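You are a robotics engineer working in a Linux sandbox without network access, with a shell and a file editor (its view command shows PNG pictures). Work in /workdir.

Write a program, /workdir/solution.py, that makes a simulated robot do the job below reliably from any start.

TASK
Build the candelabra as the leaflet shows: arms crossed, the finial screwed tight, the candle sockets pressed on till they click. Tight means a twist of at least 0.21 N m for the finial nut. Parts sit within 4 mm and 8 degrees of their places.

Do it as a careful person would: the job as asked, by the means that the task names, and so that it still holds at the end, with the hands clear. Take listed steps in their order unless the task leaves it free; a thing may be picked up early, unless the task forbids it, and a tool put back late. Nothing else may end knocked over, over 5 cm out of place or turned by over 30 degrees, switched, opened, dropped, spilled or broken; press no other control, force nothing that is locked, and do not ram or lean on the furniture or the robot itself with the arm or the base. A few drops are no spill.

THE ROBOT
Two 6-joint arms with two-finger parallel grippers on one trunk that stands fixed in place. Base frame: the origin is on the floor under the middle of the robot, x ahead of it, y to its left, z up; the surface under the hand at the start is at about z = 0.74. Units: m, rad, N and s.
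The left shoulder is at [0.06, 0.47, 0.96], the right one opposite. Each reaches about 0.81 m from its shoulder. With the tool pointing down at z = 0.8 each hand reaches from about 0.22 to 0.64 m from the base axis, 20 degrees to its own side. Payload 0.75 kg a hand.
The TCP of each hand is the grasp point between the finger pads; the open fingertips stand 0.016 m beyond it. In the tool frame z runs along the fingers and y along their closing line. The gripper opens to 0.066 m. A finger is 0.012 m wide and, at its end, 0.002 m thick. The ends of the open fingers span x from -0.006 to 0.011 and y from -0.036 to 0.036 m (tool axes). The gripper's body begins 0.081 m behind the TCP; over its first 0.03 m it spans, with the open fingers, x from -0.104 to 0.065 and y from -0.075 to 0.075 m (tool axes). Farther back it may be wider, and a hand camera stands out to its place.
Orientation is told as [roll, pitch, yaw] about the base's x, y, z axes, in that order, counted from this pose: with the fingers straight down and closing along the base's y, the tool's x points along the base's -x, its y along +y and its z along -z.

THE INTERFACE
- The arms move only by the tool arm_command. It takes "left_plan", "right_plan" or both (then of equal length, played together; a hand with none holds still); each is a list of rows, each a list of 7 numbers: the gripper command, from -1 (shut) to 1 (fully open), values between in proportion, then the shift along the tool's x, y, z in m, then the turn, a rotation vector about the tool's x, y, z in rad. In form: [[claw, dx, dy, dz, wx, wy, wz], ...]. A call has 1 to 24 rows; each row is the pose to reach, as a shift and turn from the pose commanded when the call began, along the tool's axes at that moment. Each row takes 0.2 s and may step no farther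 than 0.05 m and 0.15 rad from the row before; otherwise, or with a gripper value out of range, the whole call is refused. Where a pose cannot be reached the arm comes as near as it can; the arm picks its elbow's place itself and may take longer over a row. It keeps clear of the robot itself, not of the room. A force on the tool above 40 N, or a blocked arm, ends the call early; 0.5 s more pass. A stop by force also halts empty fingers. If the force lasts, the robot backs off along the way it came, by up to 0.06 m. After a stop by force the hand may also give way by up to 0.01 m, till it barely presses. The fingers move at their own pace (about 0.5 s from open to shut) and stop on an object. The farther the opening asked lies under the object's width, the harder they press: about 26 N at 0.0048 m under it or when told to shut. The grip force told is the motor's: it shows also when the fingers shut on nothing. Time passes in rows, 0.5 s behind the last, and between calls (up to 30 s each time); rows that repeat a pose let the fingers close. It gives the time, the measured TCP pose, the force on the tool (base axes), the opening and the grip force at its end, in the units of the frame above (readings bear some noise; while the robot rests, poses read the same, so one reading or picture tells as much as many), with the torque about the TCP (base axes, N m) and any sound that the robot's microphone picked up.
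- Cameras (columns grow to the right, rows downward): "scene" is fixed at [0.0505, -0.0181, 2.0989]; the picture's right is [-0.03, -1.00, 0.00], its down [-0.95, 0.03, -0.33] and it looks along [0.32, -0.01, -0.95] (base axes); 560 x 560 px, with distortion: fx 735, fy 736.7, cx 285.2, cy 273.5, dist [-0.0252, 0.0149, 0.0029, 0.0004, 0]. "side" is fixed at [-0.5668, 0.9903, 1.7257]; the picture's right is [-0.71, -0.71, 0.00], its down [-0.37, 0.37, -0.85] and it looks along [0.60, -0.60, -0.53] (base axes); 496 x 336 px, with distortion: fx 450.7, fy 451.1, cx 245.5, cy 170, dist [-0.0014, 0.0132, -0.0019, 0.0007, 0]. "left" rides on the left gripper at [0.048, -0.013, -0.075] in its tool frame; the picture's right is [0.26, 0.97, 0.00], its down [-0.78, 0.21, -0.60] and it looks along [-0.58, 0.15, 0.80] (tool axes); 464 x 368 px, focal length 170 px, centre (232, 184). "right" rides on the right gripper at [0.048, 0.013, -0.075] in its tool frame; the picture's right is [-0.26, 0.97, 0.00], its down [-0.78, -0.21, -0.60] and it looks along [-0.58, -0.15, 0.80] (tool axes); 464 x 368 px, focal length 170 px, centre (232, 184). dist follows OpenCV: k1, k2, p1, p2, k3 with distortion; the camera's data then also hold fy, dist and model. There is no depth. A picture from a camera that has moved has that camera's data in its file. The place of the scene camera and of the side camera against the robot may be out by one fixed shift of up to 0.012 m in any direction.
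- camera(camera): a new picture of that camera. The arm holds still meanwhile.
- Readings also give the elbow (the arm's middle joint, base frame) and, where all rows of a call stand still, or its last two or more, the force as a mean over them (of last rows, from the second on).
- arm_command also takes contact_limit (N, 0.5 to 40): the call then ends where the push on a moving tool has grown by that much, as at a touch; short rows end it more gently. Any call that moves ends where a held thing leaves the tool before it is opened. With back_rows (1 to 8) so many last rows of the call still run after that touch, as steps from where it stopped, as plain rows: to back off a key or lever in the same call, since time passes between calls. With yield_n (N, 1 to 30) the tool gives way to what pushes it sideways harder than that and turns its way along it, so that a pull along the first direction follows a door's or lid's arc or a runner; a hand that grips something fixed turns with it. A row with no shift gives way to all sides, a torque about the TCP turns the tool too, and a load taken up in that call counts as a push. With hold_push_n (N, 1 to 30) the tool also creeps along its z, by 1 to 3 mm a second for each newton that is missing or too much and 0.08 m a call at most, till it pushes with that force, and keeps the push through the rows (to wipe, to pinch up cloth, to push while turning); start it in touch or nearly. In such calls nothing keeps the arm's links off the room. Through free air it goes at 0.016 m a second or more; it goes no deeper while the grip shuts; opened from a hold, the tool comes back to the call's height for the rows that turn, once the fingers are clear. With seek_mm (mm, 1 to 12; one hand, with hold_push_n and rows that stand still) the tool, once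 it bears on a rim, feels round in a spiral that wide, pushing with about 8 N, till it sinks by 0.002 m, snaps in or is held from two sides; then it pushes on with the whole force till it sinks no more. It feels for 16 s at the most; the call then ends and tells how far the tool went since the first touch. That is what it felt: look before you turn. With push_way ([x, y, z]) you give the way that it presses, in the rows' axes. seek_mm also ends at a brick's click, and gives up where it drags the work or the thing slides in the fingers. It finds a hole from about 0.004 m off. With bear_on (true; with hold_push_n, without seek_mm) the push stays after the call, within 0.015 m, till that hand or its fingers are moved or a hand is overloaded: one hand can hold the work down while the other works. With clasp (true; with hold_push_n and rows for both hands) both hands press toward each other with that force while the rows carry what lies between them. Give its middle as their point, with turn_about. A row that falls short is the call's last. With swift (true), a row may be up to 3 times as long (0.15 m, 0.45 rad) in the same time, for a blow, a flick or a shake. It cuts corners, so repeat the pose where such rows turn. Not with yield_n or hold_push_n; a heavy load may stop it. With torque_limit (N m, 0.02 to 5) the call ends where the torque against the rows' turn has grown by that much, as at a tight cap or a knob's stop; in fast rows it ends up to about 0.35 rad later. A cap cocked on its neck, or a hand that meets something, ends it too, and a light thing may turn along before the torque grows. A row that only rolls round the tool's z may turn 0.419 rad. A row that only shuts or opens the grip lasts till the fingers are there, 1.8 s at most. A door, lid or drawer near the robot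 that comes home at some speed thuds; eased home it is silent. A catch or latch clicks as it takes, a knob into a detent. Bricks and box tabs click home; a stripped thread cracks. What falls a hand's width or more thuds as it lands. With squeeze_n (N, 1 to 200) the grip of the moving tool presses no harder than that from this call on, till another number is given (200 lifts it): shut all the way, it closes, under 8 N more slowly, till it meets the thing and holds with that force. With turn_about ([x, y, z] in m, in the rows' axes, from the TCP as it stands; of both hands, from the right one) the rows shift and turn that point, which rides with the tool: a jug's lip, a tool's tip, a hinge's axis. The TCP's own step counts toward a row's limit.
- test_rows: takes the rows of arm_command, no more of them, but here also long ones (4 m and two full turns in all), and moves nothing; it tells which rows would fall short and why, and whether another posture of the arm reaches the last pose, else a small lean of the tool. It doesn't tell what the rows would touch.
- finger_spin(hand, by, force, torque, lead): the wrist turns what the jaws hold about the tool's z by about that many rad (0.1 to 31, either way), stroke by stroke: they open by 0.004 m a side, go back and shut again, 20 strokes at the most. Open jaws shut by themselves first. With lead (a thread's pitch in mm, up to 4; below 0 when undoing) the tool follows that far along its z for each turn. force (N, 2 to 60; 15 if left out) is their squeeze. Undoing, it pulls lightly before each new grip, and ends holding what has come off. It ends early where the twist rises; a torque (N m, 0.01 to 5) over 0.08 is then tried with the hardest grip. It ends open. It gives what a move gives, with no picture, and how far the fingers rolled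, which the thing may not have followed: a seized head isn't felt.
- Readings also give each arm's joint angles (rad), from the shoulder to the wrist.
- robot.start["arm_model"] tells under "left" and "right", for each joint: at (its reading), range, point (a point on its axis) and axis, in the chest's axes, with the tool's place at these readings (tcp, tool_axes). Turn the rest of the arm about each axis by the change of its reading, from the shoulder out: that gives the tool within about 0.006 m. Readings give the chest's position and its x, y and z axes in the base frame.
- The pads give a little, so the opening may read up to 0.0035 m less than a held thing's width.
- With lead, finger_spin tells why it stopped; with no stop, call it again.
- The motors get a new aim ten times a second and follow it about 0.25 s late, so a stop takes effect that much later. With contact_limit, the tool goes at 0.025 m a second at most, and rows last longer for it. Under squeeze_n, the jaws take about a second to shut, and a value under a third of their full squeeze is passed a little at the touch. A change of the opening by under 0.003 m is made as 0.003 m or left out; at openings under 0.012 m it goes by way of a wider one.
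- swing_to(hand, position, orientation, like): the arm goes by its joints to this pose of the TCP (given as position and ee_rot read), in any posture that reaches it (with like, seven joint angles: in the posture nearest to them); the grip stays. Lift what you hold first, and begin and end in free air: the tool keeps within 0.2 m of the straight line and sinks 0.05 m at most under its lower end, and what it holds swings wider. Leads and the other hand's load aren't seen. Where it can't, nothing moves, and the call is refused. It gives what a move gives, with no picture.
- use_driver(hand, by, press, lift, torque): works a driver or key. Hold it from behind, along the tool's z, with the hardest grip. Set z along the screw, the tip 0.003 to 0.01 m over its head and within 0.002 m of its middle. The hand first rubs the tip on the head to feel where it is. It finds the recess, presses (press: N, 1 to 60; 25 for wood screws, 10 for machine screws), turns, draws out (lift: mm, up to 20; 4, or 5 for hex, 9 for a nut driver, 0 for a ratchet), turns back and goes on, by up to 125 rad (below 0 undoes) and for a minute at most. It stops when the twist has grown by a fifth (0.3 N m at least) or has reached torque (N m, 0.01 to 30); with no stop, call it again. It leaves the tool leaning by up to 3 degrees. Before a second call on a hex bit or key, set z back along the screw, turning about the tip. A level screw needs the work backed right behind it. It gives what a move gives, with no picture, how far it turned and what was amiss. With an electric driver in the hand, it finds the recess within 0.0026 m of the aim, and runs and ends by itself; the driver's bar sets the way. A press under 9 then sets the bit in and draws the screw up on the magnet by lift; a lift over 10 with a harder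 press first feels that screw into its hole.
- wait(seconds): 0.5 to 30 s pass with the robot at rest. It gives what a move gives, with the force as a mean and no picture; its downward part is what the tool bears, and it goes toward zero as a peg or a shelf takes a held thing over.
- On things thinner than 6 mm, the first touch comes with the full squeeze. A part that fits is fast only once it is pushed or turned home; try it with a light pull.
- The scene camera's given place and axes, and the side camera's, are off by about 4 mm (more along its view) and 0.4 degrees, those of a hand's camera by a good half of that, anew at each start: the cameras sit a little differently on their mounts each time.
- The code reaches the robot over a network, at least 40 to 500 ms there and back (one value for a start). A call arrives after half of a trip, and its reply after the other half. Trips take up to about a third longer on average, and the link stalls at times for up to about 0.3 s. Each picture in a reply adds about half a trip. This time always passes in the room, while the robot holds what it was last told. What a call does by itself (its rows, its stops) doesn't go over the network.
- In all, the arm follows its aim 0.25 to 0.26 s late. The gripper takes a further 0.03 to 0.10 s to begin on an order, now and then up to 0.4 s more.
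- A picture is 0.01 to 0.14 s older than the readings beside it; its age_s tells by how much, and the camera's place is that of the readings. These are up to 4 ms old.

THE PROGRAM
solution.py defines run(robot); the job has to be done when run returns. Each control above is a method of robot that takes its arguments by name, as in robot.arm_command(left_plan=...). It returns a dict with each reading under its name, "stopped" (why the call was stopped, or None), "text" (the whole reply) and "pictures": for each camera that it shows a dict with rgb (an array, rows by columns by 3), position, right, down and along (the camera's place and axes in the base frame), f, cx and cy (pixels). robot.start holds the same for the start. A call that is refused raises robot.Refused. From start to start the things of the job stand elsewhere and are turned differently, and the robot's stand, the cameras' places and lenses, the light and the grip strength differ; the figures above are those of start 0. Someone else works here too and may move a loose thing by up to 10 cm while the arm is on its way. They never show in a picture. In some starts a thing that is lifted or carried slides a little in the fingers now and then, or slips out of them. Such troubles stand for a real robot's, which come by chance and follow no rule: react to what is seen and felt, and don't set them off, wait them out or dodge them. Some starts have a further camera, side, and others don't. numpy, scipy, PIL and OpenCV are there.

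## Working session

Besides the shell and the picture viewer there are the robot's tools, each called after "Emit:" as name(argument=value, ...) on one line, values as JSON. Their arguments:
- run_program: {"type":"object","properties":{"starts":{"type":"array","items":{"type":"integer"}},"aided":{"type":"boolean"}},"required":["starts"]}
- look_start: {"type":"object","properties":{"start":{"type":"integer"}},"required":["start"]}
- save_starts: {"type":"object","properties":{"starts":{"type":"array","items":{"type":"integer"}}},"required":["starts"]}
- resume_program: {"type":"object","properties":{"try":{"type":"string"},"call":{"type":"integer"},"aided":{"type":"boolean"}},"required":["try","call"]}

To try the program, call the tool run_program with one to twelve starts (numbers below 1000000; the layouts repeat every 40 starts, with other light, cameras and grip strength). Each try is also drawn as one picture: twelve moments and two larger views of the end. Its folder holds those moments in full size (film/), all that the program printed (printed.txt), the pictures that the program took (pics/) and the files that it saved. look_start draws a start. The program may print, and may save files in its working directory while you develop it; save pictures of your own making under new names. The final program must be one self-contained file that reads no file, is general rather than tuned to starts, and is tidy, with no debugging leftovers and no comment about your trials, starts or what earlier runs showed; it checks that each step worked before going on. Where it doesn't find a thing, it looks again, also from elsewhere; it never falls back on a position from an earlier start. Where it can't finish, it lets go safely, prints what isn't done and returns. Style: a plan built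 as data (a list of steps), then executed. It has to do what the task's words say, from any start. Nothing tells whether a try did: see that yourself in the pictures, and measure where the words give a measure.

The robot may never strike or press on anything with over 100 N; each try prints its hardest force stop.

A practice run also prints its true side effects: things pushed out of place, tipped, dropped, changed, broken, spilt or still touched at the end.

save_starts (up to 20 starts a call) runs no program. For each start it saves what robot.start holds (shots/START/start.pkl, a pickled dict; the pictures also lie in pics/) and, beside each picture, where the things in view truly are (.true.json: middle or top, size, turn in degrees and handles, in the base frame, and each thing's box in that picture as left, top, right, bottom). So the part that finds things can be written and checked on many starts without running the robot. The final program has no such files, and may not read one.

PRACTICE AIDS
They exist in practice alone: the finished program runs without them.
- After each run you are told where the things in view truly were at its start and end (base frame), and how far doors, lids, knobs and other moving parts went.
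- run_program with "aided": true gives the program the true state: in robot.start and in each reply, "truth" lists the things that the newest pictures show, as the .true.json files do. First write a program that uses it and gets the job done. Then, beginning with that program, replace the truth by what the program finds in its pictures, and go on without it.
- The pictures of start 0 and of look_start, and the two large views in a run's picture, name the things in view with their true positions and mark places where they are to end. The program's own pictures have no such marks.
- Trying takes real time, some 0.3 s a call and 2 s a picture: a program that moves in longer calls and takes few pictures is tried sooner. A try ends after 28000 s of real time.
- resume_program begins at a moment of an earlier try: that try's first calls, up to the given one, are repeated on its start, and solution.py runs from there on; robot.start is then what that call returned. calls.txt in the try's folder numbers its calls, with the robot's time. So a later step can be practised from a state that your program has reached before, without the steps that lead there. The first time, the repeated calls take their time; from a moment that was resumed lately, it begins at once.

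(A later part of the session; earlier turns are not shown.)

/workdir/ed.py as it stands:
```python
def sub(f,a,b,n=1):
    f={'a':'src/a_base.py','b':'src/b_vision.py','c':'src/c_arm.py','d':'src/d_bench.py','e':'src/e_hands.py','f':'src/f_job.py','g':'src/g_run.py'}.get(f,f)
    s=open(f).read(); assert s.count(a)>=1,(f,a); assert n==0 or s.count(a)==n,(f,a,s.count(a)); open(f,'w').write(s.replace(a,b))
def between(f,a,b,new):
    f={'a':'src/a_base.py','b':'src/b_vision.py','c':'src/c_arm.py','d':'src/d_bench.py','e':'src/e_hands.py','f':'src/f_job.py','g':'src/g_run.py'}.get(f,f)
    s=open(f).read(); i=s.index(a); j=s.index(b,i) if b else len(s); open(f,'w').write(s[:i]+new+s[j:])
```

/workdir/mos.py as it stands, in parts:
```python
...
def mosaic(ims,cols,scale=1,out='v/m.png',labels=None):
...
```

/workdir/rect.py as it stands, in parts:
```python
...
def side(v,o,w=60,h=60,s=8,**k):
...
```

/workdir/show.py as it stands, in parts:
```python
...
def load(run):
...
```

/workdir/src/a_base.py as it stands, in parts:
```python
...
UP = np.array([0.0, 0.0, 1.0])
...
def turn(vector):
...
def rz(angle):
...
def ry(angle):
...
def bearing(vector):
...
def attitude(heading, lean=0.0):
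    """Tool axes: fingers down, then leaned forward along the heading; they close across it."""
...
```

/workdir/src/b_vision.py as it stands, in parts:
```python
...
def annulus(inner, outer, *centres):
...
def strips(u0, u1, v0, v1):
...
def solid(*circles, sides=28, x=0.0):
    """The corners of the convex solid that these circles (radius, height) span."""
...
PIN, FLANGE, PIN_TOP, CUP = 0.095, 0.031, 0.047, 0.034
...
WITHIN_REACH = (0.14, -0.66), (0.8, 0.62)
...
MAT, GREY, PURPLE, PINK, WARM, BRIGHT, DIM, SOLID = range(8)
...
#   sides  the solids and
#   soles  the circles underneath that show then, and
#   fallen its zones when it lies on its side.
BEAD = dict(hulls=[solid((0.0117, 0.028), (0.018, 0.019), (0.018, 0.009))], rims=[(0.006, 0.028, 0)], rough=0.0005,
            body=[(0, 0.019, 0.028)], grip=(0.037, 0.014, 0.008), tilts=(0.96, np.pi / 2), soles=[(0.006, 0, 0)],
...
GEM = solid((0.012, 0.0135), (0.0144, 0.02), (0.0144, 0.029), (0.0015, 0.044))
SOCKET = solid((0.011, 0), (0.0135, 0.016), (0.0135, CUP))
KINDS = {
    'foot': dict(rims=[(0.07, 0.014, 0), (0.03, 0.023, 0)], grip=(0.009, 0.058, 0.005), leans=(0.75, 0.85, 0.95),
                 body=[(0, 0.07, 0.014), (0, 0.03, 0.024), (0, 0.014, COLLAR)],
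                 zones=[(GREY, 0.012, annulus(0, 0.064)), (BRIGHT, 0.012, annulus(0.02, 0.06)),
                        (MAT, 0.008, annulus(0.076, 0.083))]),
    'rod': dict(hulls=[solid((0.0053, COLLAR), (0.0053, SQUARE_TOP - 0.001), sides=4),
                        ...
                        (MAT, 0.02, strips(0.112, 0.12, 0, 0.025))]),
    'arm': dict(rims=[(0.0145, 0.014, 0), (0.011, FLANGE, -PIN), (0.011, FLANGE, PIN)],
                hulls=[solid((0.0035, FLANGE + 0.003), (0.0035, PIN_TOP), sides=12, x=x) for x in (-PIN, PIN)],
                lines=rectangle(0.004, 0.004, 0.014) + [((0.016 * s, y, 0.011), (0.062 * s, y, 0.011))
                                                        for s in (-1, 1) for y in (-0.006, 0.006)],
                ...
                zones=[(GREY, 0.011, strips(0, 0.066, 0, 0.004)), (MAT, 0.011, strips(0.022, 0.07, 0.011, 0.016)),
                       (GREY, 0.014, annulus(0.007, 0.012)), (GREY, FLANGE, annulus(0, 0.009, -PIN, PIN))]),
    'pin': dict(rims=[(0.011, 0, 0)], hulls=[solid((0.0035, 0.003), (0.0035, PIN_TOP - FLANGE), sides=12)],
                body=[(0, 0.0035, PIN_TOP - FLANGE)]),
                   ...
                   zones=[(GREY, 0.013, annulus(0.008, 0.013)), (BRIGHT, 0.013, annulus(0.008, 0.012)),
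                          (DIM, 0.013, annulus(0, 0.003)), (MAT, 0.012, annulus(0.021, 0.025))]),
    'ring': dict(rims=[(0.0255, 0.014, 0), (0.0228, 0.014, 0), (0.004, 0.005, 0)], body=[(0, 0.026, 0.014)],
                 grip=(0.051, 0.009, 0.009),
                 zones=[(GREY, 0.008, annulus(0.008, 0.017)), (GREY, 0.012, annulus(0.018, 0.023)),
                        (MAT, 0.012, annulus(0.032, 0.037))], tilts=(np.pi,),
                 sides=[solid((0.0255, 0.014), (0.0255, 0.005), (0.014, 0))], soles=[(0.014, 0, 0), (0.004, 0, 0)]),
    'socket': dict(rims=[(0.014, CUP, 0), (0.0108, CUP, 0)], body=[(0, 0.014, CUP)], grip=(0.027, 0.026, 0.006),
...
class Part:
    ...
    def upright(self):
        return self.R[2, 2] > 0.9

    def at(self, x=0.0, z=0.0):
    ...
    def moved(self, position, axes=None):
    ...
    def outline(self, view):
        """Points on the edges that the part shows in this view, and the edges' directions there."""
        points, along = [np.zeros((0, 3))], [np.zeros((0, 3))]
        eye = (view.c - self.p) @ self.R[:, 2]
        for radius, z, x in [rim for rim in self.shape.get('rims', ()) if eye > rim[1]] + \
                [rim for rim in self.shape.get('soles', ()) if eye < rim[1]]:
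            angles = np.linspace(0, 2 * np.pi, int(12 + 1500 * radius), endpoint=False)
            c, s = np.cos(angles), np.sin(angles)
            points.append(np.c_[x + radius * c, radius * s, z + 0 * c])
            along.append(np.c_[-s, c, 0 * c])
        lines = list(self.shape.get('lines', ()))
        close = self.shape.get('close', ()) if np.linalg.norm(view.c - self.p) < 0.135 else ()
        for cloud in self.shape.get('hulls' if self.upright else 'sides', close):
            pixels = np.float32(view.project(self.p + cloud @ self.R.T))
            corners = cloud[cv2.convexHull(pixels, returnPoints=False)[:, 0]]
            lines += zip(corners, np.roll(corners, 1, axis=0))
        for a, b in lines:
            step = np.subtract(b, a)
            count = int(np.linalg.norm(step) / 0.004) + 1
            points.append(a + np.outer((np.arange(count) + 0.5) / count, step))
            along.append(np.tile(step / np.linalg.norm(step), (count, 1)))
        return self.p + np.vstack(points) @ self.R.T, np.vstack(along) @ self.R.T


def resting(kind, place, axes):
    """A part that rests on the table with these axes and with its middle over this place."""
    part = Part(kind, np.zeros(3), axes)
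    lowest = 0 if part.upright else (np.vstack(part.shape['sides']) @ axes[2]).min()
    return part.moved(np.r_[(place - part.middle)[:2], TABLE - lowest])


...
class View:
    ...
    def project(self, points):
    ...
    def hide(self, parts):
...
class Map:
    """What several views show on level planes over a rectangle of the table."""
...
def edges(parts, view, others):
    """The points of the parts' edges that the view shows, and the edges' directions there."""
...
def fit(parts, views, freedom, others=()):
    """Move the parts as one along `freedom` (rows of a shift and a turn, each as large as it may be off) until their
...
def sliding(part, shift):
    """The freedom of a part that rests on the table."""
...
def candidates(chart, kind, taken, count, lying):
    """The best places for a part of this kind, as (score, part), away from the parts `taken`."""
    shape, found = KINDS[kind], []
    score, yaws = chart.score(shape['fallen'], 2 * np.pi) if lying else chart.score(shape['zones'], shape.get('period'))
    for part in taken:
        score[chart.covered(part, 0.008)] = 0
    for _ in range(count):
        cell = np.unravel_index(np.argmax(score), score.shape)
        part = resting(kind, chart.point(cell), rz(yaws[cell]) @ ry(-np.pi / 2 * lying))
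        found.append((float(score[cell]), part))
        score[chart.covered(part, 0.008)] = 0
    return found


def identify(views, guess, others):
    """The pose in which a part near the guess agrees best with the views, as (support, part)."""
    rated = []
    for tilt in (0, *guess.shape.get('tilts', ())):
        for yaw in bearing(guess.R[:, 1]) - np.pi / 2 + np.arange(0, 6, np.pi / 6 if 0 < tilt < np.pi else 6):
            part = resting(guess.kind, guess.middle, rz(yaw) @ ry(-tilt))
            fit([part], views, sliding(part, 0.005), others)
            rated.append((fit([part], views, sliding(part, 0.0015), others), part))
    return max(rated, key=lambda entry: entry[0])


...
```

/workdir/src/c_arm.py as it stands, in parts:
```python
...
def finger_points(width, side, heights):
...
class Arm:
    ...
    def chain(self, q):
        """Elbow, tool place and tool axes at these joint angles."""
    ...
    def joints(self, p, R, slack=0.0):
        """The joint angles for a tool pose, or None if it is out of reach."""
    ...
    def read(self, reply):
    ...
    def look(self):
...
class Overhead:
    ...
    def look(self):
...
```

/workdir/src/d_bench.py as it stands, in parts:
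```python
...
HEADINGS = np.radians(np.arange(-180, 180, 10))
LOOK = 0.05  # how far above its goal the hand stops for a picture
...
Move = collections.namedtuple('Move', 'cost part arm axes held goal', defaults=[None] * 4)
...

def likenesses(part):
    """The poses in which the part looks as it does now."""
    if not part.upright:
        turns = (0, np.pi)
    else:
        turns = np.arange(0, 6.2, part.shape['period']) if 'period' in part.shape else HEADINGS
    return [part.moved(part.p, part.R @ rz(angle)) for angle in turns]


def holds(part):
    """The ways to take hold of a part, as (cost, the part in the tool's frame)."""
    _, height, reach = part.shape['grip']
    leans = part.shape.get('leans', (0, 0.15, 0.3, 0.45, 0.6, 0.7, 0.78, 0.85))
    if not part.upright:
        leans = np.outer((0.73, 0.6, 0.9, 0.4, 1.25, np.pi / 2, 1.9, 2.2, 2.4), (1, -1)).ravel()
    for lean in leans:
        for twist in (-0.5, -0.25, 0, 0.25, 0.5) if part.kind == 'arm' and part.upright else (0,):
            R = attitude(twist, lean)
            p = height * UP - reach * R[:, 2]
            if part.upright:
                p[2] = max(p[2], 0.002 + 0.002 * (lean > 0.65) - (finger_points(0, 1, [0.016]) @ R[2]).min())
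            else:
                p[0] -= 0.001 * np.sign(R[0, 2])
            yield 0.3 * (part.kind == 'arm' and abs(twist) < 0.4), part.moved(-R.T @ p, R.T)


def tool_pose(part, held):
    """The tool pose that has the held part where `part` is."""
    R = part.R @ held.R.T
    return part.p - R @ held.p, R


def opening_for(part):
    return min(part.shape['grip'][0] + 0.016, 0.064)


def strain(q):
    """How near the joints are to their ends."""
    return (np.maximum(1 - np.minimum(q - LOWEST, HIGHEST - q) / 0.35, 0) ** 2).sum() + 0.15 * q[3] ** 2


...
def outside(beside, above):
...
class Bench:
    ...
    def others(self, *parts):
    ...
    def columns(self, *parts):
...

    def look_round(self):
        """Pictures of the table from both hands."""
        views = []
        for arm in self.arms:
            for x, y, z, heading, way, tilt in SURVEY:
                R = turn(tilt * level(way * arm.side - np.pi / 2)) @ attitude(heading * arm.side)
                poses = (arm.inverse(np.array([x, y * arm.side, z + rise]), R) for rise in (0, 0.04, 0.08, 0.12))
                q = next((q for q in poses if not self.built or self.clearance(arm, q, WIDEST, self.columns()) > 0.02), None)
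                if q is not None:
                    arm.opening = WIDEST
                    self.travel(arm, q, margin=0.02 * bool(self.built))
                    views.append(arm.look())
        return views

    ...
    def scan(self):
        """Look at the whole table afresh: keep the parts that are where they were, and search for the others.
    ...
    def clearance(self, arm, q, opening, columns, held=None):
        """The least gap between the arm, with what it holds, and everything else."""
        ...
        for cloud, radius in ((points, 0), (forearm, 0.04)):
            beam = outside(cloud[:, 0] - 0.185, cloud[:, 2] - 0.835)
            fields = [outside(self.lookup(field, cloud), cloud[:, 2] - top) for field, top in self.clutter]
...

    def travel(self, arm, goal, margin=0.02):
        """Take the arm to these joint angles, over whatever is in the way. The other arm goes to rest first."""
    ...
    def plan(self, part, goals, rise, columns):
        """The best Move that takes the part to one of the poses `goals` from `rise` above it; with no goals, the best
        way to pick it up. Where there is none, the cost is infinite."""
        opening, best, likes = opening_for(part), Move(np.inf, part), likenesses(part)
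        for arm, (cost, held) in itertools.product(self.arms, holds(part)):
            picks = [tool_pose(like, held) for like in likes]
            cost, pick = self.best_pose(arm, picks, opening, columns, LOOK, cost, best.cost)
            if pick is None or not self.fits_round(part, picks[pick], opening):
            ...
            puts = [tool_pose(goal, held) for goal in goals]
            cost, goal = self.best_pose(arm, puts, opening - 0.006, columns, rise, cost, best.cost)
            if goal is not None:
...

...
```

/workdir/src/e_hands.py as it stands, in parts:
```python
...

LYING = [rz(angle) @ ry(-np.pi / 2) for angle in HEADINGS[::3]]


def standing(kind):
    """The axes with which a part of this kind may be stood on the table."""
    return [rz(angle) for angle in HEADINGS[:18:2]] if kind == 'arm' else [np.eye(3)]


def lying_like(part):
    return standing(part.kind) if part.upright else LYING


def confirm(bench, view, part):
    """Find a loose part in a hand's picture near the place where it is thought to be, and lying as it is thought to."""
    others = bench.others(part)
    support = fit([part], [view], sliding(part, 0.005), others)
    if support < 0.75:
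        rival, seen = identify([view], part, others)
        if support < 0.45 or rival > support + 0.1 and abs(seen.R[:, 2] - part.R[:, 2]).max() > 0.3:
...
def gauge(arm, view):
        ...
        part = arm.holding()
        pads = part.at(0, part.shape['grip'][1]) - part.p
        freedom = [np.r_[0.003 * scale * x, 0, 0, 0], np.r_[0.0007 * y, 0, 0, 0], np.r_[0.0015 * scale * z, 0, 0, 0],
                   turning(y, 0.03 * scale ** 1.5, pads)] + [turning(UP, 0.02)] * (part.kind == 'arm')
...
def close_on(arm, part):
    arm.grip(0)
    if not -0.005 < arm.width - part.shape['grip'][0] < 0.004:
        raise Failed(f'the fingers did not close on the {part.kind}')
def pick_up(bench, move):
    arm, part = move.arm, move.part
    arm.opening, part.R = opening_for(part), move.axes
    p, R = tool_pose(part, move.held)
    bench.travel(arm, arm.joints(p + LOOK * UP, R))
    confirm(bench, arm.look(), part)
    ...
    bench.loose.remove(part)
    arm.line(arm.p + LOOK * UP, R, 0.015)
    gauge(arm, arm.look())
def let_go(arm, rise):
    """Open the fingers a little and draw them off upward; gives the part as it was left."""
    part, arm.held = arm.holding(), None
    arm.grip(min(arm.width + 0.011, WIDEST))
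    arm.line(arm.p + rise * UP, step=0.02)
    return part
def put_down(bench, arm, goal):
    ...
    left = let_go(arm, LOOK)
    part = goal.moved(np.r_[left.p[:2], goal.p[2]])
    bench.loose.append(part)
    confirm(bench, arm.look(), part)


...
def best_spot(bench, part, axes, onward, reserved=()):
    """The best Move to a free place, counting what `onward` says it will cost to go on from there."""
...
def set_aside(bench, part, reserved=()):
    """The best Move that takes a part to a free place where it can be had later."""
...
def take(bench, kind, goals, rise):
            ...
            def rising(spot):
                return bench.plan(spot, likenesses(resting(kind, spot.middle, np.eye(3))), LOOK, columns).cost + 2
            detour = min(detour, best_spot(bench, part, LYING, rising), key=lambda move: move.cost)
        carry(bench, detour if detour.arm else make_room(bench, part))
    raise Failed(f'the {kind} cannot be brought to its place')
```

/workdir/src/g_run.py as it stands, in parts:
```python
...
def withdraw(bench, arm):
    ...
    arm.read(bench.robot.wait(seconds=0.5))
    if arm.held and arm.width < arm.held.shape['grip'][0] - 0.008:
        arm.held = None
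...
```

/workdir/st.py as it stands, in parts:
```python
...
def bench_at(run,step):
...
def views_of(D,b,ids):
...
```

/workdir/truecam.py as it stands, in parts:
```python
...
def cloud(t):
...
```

View /workdir/v/m.png

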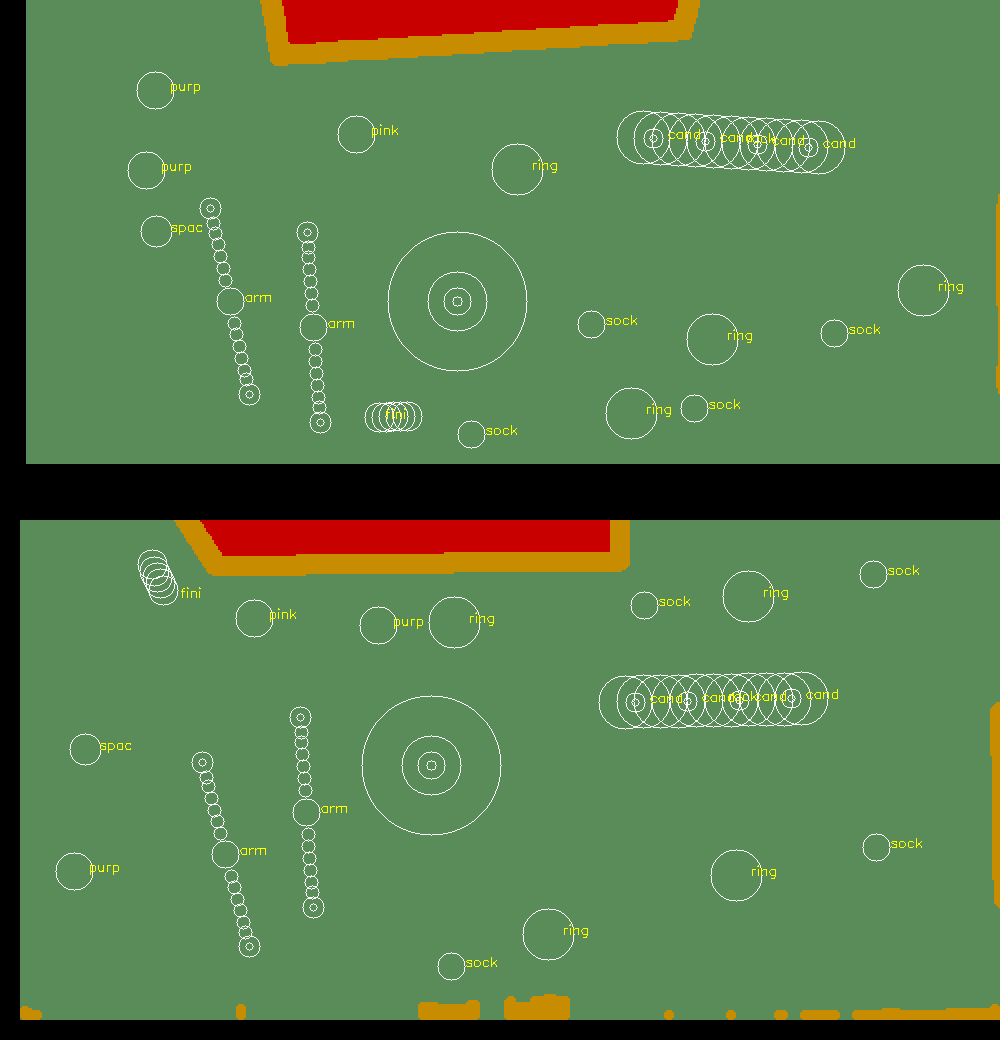

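```bash
cd /workdir && cp -r src /tmp/src_ctx7 && python - <<'E'
from ed import *
# ---- vision: fallen arm, spacer; tipped()
sub('b',"""#   fallen its zones when it lies on its side.
""","""#   fallen its zones when it lies on its side,
#   rights the tilt from which it falls upright when let go, if no hand can turn it all the way.
""")
sub('b',"""#   soles  the circles underneath that show then, and
""","""#   soles  the circles underneath that show then,
""")
sub('b',"""                       (GREY, 0.014, annulus(0.007, 0.012)), (GREY, FLANGE, annulus(0, 0.009, -PIN, PIN))]),
""","""                       (GREY, 0.014, annulus(0.007, 0.012)), (GREY, FLANGE, annulus(0, 0.009, -PIN, PIN))],
                tilts=(1.77,), rights=0.7, soles=[(0.0145, 0, 0)],
                sides=[solid((0.0145, 0), (0.0145, 0.014)), *PINS,
                       *(solid((0.011, FLANGE - 0.003), (0.011, FLANGE), x=x) for x in (-PIN, PIN))],
                fallen=[(GREY, 0.02, strips(0, 0.066, 0, 0.003)), (MAT, 0.015, strips(0, 0.055, 0.013, 0.018)),
                        (MAT, 0.015, strips(0.095, 0.11, 0, 0.003))]),
""")
sub('b',"""                hulls=[solid((0.0035, FLANGE + 0.003), (0.0035, PIN_TOP), sides=12, x=x) for x in (-PIN, PIN)],
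""","")
sub('b',"""(0.011, FLANGE, -PIN), (0.011, FLANGE, PIN)],
""","""(0.011, FLANGE, -PIN), (0.011, FLANGE, PIN)], hulls=PINS,
""")
sub('b',"""SOCKET = solid(""","""PINS = [solid((0.0035, FLANGE + 0.003), (0.0035, PIN_TOP), sides=12, x=x) for x in (-PIN, PIN)]
SOCKET = solid(""")
sub('b',"""(DIM, 0.013, annulus(0, 0.003)), (MAT, 0.012, annulus(0.021, 0.025))]),
""","""(DIM, 0.013, annulus(0, 0.003)), (MAT, 0.012, annulus(0.021, 0.025))],
                   tilts=(np.pi / 2,), sides=[solid((0.0158, 0), (0.0158, 0.013))], soles=[(0.0158, 0, 0), (0.006, 0, 0)],
                   fallen=[(SOLID, 0.028, strips(0, 0.004, 0, 0.01)), (MAT, 0.016, annulus(0.022, 0.026))]),
""")
sub('b',"""(MAT, 0.012, annulus(0.032, 0.037))], tilts=(np.pi,),
""","""(MAT, 0.012, annulus(0.032, 0.037))], tilts=(np.pi,), rights=1.4,
""")
sub('b',"""def resting(kind, place, axes):
""","""def hinge(kind):
    \"\"\"The part's own axis about which it falls over.\"\"\"
    return np.eye(3)[0 if kind == 'arm' else 1]


def tipped(kind, yaw, tilt):
    return rz(yaw) @ turn(-tilt * hinge(kind))


def resting(kind, place, axes):
""")
sub('b',"rz(yaws[cell]) @ ry(-np.pi / 2 * lying))","tipped(kind, yaws[cell], np.pi / 2 * lying))")
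between('b',"    rated = []\n    for tilt in (0, *guess","            fit([part], views, sliding(part, 0.005), others)","""    rated, kind = [], guess.kind
    for tilt in (0, *guess.shape.get('tilts', ())):
        step = guess.shape.get('period', np.pi / 6) if 0 < tilt < np.pi else 6
        for yaw in bearing(guess.R @ hinge(kind)) - bearing(hinge(kind)) + np.arange(0, 6, step):
            part = resting(kind, guess.middle, tipped(kind, yaw, tilt))
""")
# ---- bench
between('d',"def likenesses(part):","def strain(q):",'''def likenesses(part):
    """The poses in which the part looks as it does now."""
    turns = HEADINGS if abs(part.R[2, 2]) > 0.9 and 'period' not in part.shape else (0, np.pi)
    return [part.moved(part.p, part.R @ rz(angle)) for angle in turns]


def side_holds(part):
    """The ways to take hold of a part across its axis, as (cost, the part in the tool's frame)."""
    (_, height, reach), top = part.shape['grip'], part.shape['body'][0][2]
    leans = part.shape.get('leans', (0, 0.15, 0.3, 0.45, 0.6, 0.7, 0.78, 0.85))
    if not part.upright:
        leans = np.outer((0.73, 0.6, 0.9, 0.4, 1.25, np.pi / 2, 1.9, 2.2, 2.4), (1, -1)).ravel()
    for lean, twist in itertools.product(leans, (-0.5, -0.25, 0, 0.25, 0.5) if part.kind == 'arm' else (0,)):
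        R = attitude(twist, lean)
        p = height * UP - reach * R[:, 2]
        tips = p[2] + finger_points(0, 1, [0.016]) @ R[2]
        if part.R[2, 2] < -0.9:
            p[2] -= max(tips.max() + 0.002 - top, 0)
        else:
            p[2] += max(0.002 + 0.002 * (abs(lean) > 0.65) - tips.min(), 0)
            p[0] -= 0.001 * np.sign(R[0, 2]) * (not part.upright)
        yield 0.3 * (part.kind == 'arm' and abs(twist) < 0.4), part.moved(-R.T @ p, R.T)


def end_holds(part):
    """The ways to take hold of a part on its side by its two ends."""
    for line, lean in itertools.product((part.R[:, 2], -part.R[:, 2]), (0, 0.3, 0.6)):
        R = attitude(bearing(line) - np.pi / 2, lean)
        R = turn(np.cross(R[:, 1], line)) @ R
        p = part.middle - (0.014 if part.kind == 'arm' else 0.009) * R[:, 2]
        yield 1.0, part.moved(R.T @ (part.p - p), R.T @ part.R)


def holds(part):
    if abs(part.R[2, 2]) > 0.5 or part.kind == 'candle':
        return side_holds(part)
    return end_holds(part) if part.kind == 'arm' else itertools.chain(side_holds(part), end_holds(part))


def pinch(part, line=(0, 1, 0)):
    """How wide a part is between fingers that close along this line, and the point between their pads."""
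    if abs(part.R[:, 2] @ line) > 0.9:
        return part.shape['body'][0][2], part.middle
    return part.shape['grip'][0], part.at(0, part.shape['grip'][1])


def tool_pose(part, held):
    """The tool pose that has the held part where `part` is."""
    R = part.R @ held.R.T
    return part.p - R @ held.p, R


def opening_for(held):
    return 0.064 if abs(held.R[1, 2]) > 0.9 else min(held.shape['grip'][0] + 0.016, 0.064)


def over(p):
    """The place over a tool place from which the hand looks at it and comes down, clear of the robot's beam."""
    return p + LOOK * UP + [np.clip(0.225 - p[0], 0, 0.025), 0, 0]


''')
sub('d',"beam = outside(cloud[:, 0] - 0.185, cloud[:, 2] - 0.835)","beam = outside(cloud[:, 0] - 0.181, abs(cloud[:, 2] - 0.805) - 0.031)")
sub('d',"""        opening, best, likes = opening_for(part), Move(np.inf, part), likenesses(part)
        for arm, (cost, held) in itertools.product(self.arms, holds(part)):
            picks = [tool_pose(like, held) for like in likes]
""","""        best, likes = Move(np.inf, part), likenesses(part)
        for arm, (cost, held) in itertools.product(self.arms, holds(part)):
            opening, picks = opening_for(held), [tool_pose(like, held) for like in likes]
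""")
sub('d',"puts, opening - 0.006, columns","puts, min(pinch(held)[0] + 0.01, opening), columns")
# ---- hands
between('e',"LYING = [","def confirm(",'''def standing(kind):
    """The axes with which a part of this kind may be stood on the table."""
    return [rz(angle) for angle in HEADINGS[:18:2]] if kind == 'arm' else [np.eye(3)]


def halfway(kind):
    """The axes with which a fallen part may be let go: on its side, or so that it rights itself."""
    return [tipped(kind, angle, KINDS[kind].get('rights', np.pi / 2)) for angle in HEADINGS[::3]]


def lying_like(part):
    return standing(part.kind) if part.upright else halfway(part.kind)


''')
sub('e',"pads = part.at(0, part.shape['grip'][1]) - part.p","pads = pinch(part, y)[1] - part.p")
sub('e',"arm.width - part.shape['grip'][0] < 0.004","arm.width - pinch(part, arm.R[:, 1])[0] < 0.004")
sub('e',"opening_for(part), move.axes","opening_for(move.held), move.axes")
sub('e',"bench.travel(arm, arm.joints(p + LOOK * UP, R))","bench.travel(arm, arm.joints(over(p), R, 0.05))")
sub('e',"    pads = part.at(0, part.shape['grip'][1])\n    arm.hold","    _, pads = pinch(part, arm.R[:, 1])\n    arm.hold")
sub('e',"arm.line(arm.p + LOOK * UP, R, 0.015)","arm.line(over(arm.p), R, 0.015)")
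sub('e','''    """Open the fingers a little and draw them off upward; gives the part as it was left."""''','''    """Open the fingers a little and draw them off, upward unless one lies under the part; gives the part as left."""''')
sub('e',"arm.line(arm.p + rise * UP, step=0.02)","arm.line(arm.p + rise * (UP if abs(arm.R[2, 1]) < 0.3 else -arm.R[:, 2]), step=0.02)")
sub('e',"""    part = goal.moved(np.r_[left.p[:2], goal.p[2]])
    bench.loose.append(part)
    confirm(bench, arm.look(), part)
""","""    if goal.upright:
        bench.loose.append(goal.moved(np.r_[left.p[:2], goal.p[2]]))
        confirm(bench, arm.look(), bench.loose[-1])
    else:
        arm.line(arm.p + LOOK * UP)
        bench.scan()
""")
sub('e',"""                return bench.plan(spot, likenesses(resting(kind, spot.middle, np.eye(3))), LOOK, columns).cost + 2
            detour = min(detour, best_spot(bench, part, LYING, rising), key=lambda move: move.cost)
""","""                stood = resting(kind, spot.middle, np.eye(3))
                return 0 if 'rights' in part.shape else bench.plan(spot, likenesses(stood), LOOK, columns).cost + 2
            detour = min(detour, best_spot(bench, part, halfway(kind), rising), key=lambda move: move.cost)
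""")
sub('g',"arm.held.shape['grip'][0] - 0.008","pinch(arm.held)[0] - 0.008")
E
./mk.py dev && cat > t7.py <<'E'
exec(open('/workdir/st.py').read())
import time
def desc(m):
    if m.arm is None: return 'none'
    p,R=tool_pose(m.part.moved(m.part.p,m.axes),m.held)
    return '%s %s cost %.2f lean %.2f hd %.0f end %s -> %s'%(m.part.kind,m.arm.name,m.cost,np.arccos(-R[2,2]),np.degrees(bearing(R[:,1])-np.pi/2),abs(m.held.R[1,2])>.9,m.goal and m.goal.middle)
for r in ('054_start22','054_start23'):
    b=bench_at(r,1)
    for p in b.loose:
        if p.p[0]<.24:
            t=time.time();print(r,p.p,desc(b.plan(p,[],0,b.columns(p))),'|',desc(set_aside(b,p)),time.time()-t)
E
python t7.py; grep -n "left the\|slipp\|thud" runs/0[45]*/printed_full.txt | cut -c1-250 | head -20
```

```text
054_start22 [0.2219 0.1481 0.7543] finial left cost 1.09 lean 0.30 hd -177 end True -> None | finial left cost 2.86 lean 0.30 hd -177 end True -> [0.24   0.13   0.7543] 0.6343100070953369
054_start22 [ 0.2264 -0.1116  0.74  ] ring right cost 0.58 lean 0.60 hd -150 end False -> None | ring right cost 0.84 lean 0.45 hd -150 end False -> [ 0.24  -0.095  0.747] 0.3839125633239746
054_start22 [ 0.2318 -0.1749  0.74  ] socket right cost 0.25 lean 0.30 hd -210 end False -> None | socket right cost 0.27 lean 0.15 hd -200 end False -> [ 0.36  -0.14   0.757] 0.21976804733276367
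054_start22 [0.2053 0.0485 0.74  ] socket left cost 0.35 lean 0.30 hd -180 end False -> None | socket left cost 0.43 lean 0.30 hd -180 end False -> [ 0.24  -0.005  0.757] 0.3693239688873291
054_start23 [0.1936 0.0682 0.74  ] socket left cost 1.41 lean 0.60 hd -180 end False -> None | socket left cost 1.69 lean 0.60 hd -180 end False -> [0.465 0.325 0.757] 3.7626850605010986
054_start23 [ 0.2252 -0.0281  0.74  ] ring right cost 0.02 lean 0.15 hd -180 end False -> None | ring right cost 0.06 lean 0.15 hd -180 end False -> [ 0.24  -0.035  0.747] 0.2725193500518799
runs/044_start1/printed_full.txt:58:[224 407s]   ! arm_command ['stopped in row 3 (left hand): the held thing left the tool; the commanded pose is now the measured one']
runs/044_start1/printed_full.txt:59:[224 407s] Could not thread the second arm across the first: the left arm stopped: stopped in row 3 (left hand): the held thing left the tool; the commanded pose is now the measured one.
runs/044_start2/printed_full.txt:92:[294 489s]   ! arm_command ['heard: thud', 'stopped in row 7 (left hand): the held thing left the tool; the commanded pose is now the measured one']
runs/044_start2/printed_full.txt:93:[294 489s] Could not start the finial on its thread: the left arm stopped: stopped in row 7 (left hand): the held thing left the tool; the commanded pose is now the measured one.
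runs/045_start3/printed_full.txt:106:[436 672s]   ! arm_command ['stops so far: 1, the hardest at 40 N', 'stopped in row 5 (left hand): the held thing left the tool; the commanded pose is now the measured one']
runs/045_start3/printed_full.txt:107:[436 672s] Could not thread the first arm: the left arm stopped: stopped in row 5 (left hand): the held thing left the tool; the commanded pose is now the measured one.
runs/046_start2/printed_full.txt:80:[245 387s]   ! arm_command ['heard: thud', 'stopped in row 10 (left hand): the held thing left the tool; the commanded pose is now the measured one']
runs/046_start2/printed_full.txt:81:[245 387s] Could not start the finial on its thread: the left arm stopped: stopped in row 10 (left hand): the held thing left the tool; the commanded pose is now the measured one.
runs/046_start8/printed_full.txt:85:[286 424s]   ! arm_command ['stopped in row 5 (left hand): the held thing left the tool; the commanded pose is now the measured one']
runs/046_start8/printed_full.txt:86:[286 424s] Could not start the finial on its thread: the left arm stopped: stopped in row 5 (left hand): the held thing left the tool; the commanded pose is now the measured one.
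runs/046_start8/printed_full.txt:207:[727 1116s]   ! arm_command ['heard: thud']
runs/054_start10/printed_full.txt:83:[276 434s]   ! arm_command ['stopped in row 4 (left hand): the held thing left the tool; the commanded pose is now the measured one']
runs/054_start10/printed_full.txt:84:[276 434s] Could not thread the second arm across the first: stopped in row 4 (left hand): the held thing left the tool; the commanded pose is now the measured one.
```

```bash
cd /workdir && sed -n 83,100p runs/054_start10/printed_full.txt | cut -c1-220; cat > t8.py <<'E'
exec(open('/workdir/st.py').read())
import time
D=load('054_start10');b=bench_at('054_start10',7)
print([(i,v['h'],v['n'],v['by']) for i,v in enumerate(D['views']) if 274<v['n']<310])
E
python t8.py
```

```text
[276 434s]   ! arm_command ['stopped in row 4 (left hand): the held thing left the tool; the commanded pose is now the measured one']
[276 434s] Could not thread the second arm across the first: stopped in row 4 (left hand): the held thing left the tool; the commanded pose is now the measured one.
[284 446s]    fit 88 find_foot foot sup 0.65 d [-0.2 -2.2  0. ] [0. 0. 0.]
[295 473s]    fit 103 <genexpr> arm sup 0.18 d [1.1 0.5 0.7] [ 0.  0. -1.]
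[295 473s]    fit 104 <genexpr> arm sup 0.17 d [ 1.6  0.3 -1.2] [ 0.   0.  -0.6]
[295 473s]    fit 105 <genexpr> arm sup 0.16 d [ 0.6 -0.6 -1.2] [0.  0.  1.3]
[295 473s]    fit 106 <genexpr> arm sup 0.17 d [-2.  -2.4  1. ] [0.  0.  0.2]
[295 473s]    fit 107 <genexpr> arm sup 0.15 d [-2.1 -1.3 -0.2] [ 0.   0.  -0.4]
[295 473s]    fit 108 <genexpr> arm sup 0.15 d [-2.8 -0.7 -1. ] [ 0.   0.  -0.1]
[295 473s]    fit 109 <genexpr> arm sup 0.13 d [-2.3 -1.1 -1.1] [ 0.   0.  -0.7]
[295 473s]    fit 110 <genexpr> arm sup 0.14 d [-1.3 -1.3 -0.7] [ 0.  0. -1.]
[295 473s]    fit 111 <genexpr> arm sup 0.13 d [ 0.8 -0.1 -0.3] [0.  0.  0.1]
[305 499s]    fit 112 identify arm 3 views sup 0.17 [0.313  0.4485 0.747 ] tilt 0 yaw 0
[312 515s]    fit 113 identify arm 3 views sup 0.16 [0.5004 0.4615 0.747 ] tilt 0 yaw 0
[317 529s]    fit 114 identify arm 1 views sup 0.47 [0.6131 0.0184 0.747 ] tilt 0 yaw 0
[367 610s]    fit 115 identify arm 1 views sup 0.42 [0.6082 0.0989 0.747 ] tilt 0 yaw 0
[373 622s]    fit 116 identify arm 3 views sup 0.18 [0.637 0.457 0.747] tilt 0 yaw 0
[379 637s]    fit 117 identify arm 1 views sup 0.42 [ 0.6139 -0.0592  0.747 ] tilt 0 yaw 0
[(62, 'left', 275, 'pick_up'), (63, 'scene', 284, 'scan'), (64, 'left', 287, 'look_at'), (65, 'left', 289, 'look_at'), (66, 'right', 295, 'look_at'), (67, 'left', 301, 'look_at'), (68, 'left', 303, 'look_at'), (69, 'left', 305, 'look_at'), (70, 'left', 308, 'look_at')]
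```

```bash
cd /workdir && cat > t8.py <<'E'
exec(open('/workdir/st.py').read())
import time
D=load('054_start10');b=bench_at('054_start10',7)
b.loose=[p for p in b.loose if p.kind!='arm']
print([t for t in D['views'][63]['truth'] if 'arm' in t['name']])
sc,=views_of(D,b,[63]);sc.hide(b.built)
ch=Map([sc],*WITHIN_REACH)
for ly in (False,True):
    for s,p in candidates(ch,'arm',b.others(),3,ly): print(ly,round(s,2),p.middle,np.degrees(p.yaw))
g=candidates(ch,'arm',b.others(),3,True)[0][1]
ids=[i for i,v in enumerate(D['views']) if v['by']=='look_round' and v['n']>300][:10]
vs=views_of(D,b,ids)
vs=sorted(vs,key=lambda v:np.linalg.norm(v.c-g.p))[:3]
t=time.time();s,p=identify(vs,g,b.others());print(s,p.middle,np.degrees(p.yaw),p.R[:,2],time.time()-t)
ims=[]
for v in vs:
    im=cv2.resize(np.uint8(255*np.clip(v.rgb[...,::-1]/255,0,1)**.7),None,fx=3,fy=3,interpolation=cv2.INTER_CUBIC)
    u=v.project(edges([p],v,b.others())[0])
    for a in u: cv2.circle(im,tuple(np.int32(((a+.5)*3-.5)*8)),5,(0,0,255),-1,cv2.LINE_AA,3)
    c=np.clip(u.mean(0)-80,0,[464-160,368-160]).astype(int)*3;ims.append(im[c[1]:c[1]+480,c[0]:c[0]+480])
mosaic(ims,3)
E
python t8.py
```

```text
[{'name': 'candelabra arm', 'centre': [0.369, 0.166, 0.754], 'size': [0.212, 0.029, 0.047], 'yaw': -4.0, 'tilt': 90, 'foot_top_z': [0.74, 0.769]}, {'name': 'candelabra arm', 'centre': [0.346, 0.035, 0.866], 'size': [0.212, 0.029, 0.047], 'yaw': 13.0, 'tilt': 0, 'foot_top_z': [0.843, 0.89]}]
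False 0.46 [0.322 0.454 0.747] 0.0
False 0.46 [0.5   0.456 0.747] 0.0
False 0.45 [0.616 0.014 0.747] 92.24620598874064
True 0.97 [0.366  0.148  0.7544] 176.47099634969507
True 0.46 [0.608  0.176  0.7544] -95.29350516419518
True 0.46 [ 0.614  -0.074   0.7544] -83.26138907856577
0.4445917 [0.3651 0.1484 0.7555] -3.7596590287388 [ 0.0643  0.9781 -0.1979] 0.37375497817993164
```

View /workdir/v/m.png

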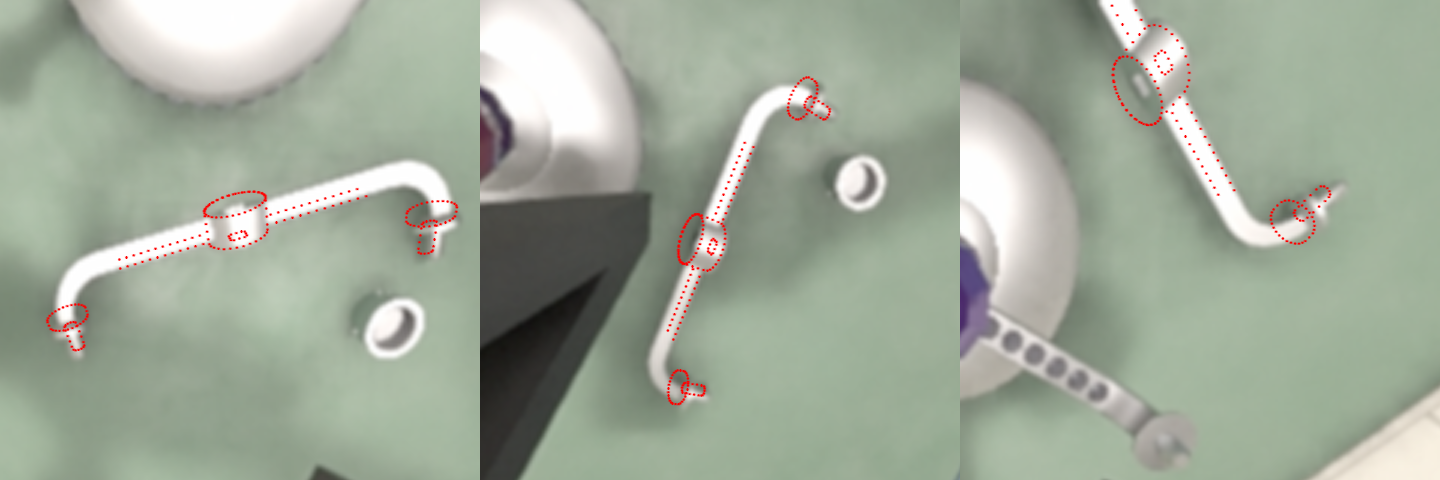

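```bash
cd /workdir && python - <<'E'
from ed import *
sub('b',"""                tilts=(1.77,), rights=0.7, soles=[(0.0145, 0, 0)],
                sides=[solid((0.0145, 0), (0.0145, 0.014)), *PINS,
""","""                tilts=(np.pi / 2, 1.77), rights=0.7, soles=[(0.0145, 0, 0)],
                sides=[solid((0.0145, 0), (0.0145, 0.014)), *PINS, BAR, BAR * [-1, 1, 1],
""")
sub('b',"SOCKET = solid(","BAR = np.array(list(itertools.product((0.016, 0.075), (-0.006, 0.006), (0.002, 0.011))))\nSOCKET = solid(")
sub('b',"lines = list(self.shape.get('lines', ()))","lines = list(self.shape.get('lines', ())) * self.upright")
sub('b',"return self.R[2, 2] > 0.9","return bool(self.R[2, 2] > 0.9)")
E
./mk.py dev; python t8.py
```

```text
[{'name': 'candelabra arm', 'centre': [0.369, 0.166, 0.754], 'size': [0.212, 0.029, 0.047], 'yaw': -4.0, 'tilt': 90, 'foot_top_z': [0.74, 0.769]}, {'name': 'candelabra arm', 'centre': [0.346, 0.035, 0.866], 'size': [0.212, 0.029, 0.047], 'yaw': 13.0, 'tilt': 0, 'foot_top_z': [0.843, 0.89]}]
False 0.46 [0.322 0.454 0.747] 0.0
False 0.46 [0.5   0.456 0.747] 0.0
False 0.45 [0.616 0.014 0.747] 92.24620598874064
True 0.97 [0.366  0.148  0.7544] 176.47099634969507
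True 0.46 [0.608  0.176  0.7544] -95.29350516419518
True 0.46 [ 0.614  -0.074   0.7544] -83.26138907856577
0.5886456 [0.365  0.1506 0.7544] -4.268162763811312 [0.0744 0.9972 0.    ] 0.7792348861694336
```

View /workdir/v/m.png

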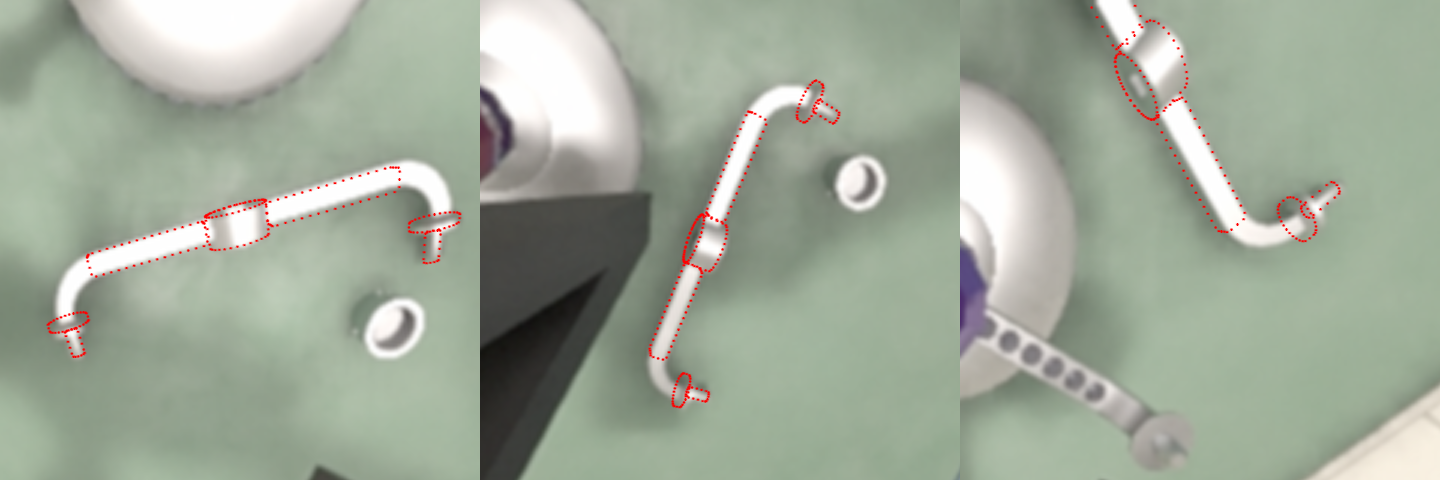

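```bash
cd /workdir && cat >> t8.py <<'E'
K=KINDS['arm']
for y,z0,z1,fl in itertools.product((.004,.005,.006),(.002,.003),(.010,.011),(0,1)):
    B=np.array(list(itertools.product((0.016, 0.075), (-y, y), (z0, z1))))
    K['sides']=[solid((0.0145, 0), (0.0145, 0.014)), *PINS, B, B * [-1, 1, 1]]
    K['soles']=[(0.0145,0,0)]+[(0.011,FLANGE-.0015,x) for x in(-PIN,PIN)]*fl
    q=p.moved(p.p);fit([q],vs,sliding(q,.002),b.others());print(y,z0,z1,fl,round(fit([q],vs,sliding(q,.002),b.others()),2),[round(fit([q.moved(q.p)],[v],sliding(q,.002),b.others()),2) for v in vs])
E
python t8.py | tail -24
```

```text
0.004 0.002 0.01 0 0.66 [np.float32(0.81), np.float32(0.85), np.float32(0.79)]
0.004 0.002 0.01 1 0.65 [np.float32(0.78), np.float32(0.81), np.float32(0.78)]
0.004 0.002 0.011 0 0.63 [np.float32(0.74), np.float32(0.85), np.float32(0.65)]
0.004 0.002 0.011 1 0.63 [np.float32(0.75), np.float32(0.8), np.float32(0.67)]
0.004 0.003 0.01 0 0.67 [np.float32(0.59), np.float32(0.86), np.float32(0.78)]
0.004 0.003 0.01 1 0.66 [np.float32(0.64), np.float32(0.81), np.float32(0.74)]
0.004 0.003 0.011 0 0.57 [np.float32(0.68), np.float32(0.83), np.float32(0.65)]
0.004 0.003 0.011 1 0.57 [np.float32(0.68), np.float32(0.78), np.float32(0.64)]
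0.005 0.002 0.01 0 0.68 [np.float32(0.79), np.float32(0.86), np.float32(0.64)]
0.005 0.002 0.01 1 0.67 [np.float32(0.79), np.float32(0.81), np.float32(0.67)]
0.005 0.002 0.011 0 0.63 [np.float32(0.73), np.float32(0.81), np.float32(0.54)]
0.005 0.002 0.011 1 0.62 [np.float32(0.75), np.float32(0.73), np.float32(0.66)]
0.005 0.003 0.01 0 0.62 [np.float32(0.62), np.float32(0.86), np.float32(0.78)]
0.005 0.003 0.01 1 0.63 [np.float32(0.64), np.float32(0.81), np.float32(0.76)]
0.005 0.003 0.011 0 0.55 [np.float32(0.68), np.float32(0.82), np.float32(0.64)]
0.005 0.003 0.011 1 0.57 [np.float32(0.66), np.float32(0.79), np.float32(0.68)]
0.006 0.002 0.01 0 0.68 [np.float32(0.79), np.float32(0.86), np.float32(0.62)]
0.006 0.002 0.01 1 0.67 [np.float32(0.77), np.float32(0.79), np.float32(0.59)]
0.006 0.002 0.011 0 0.6 [np.float32(0.74), np.float32(0.72), np.float32(0.53)]
0.006 0.002 0.011 1 0.57 [np.float32(0.71), np.float32(0.7), np.float32(0.58)]
0.006 0.003 0.01 0 0.61 [np.float32(0.69), np.float32(0.86), np.float32(0.66)]
0.006 0.003 0.01 1 0.62 [np.float32(0.62), np.float32(0.81), np.float32(0.7)]
0.006 0.003 0.011 0 0.57 [np.float32(0.67), np.float32(0.84), np.float32(0.66)]
0.006 0.003 0.011 1 0.54 [np.float32(0.64), np.float32(0.8), np.float32(0.69)]
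```

```bash
cd /workdir && python - <<'E'
from ed import *
sub('b',"""*PINS, BAR, BAR * [-1, 1, 1],
                       *(solid((0.011, FLANGE - 0.003), (0.011, FLANGE), x=x) for x in (-PIN, PIN))],
""","""*PINS, BAR, BAR * [-1, 1, 1]],
""")
sub('b',"(-0.006, 0.006), (0.002, 0.011))))","(-0.0045, 0.0045), (0.002, 0.01))))")
E
./mk.py dev
```

```text
(no output)
```

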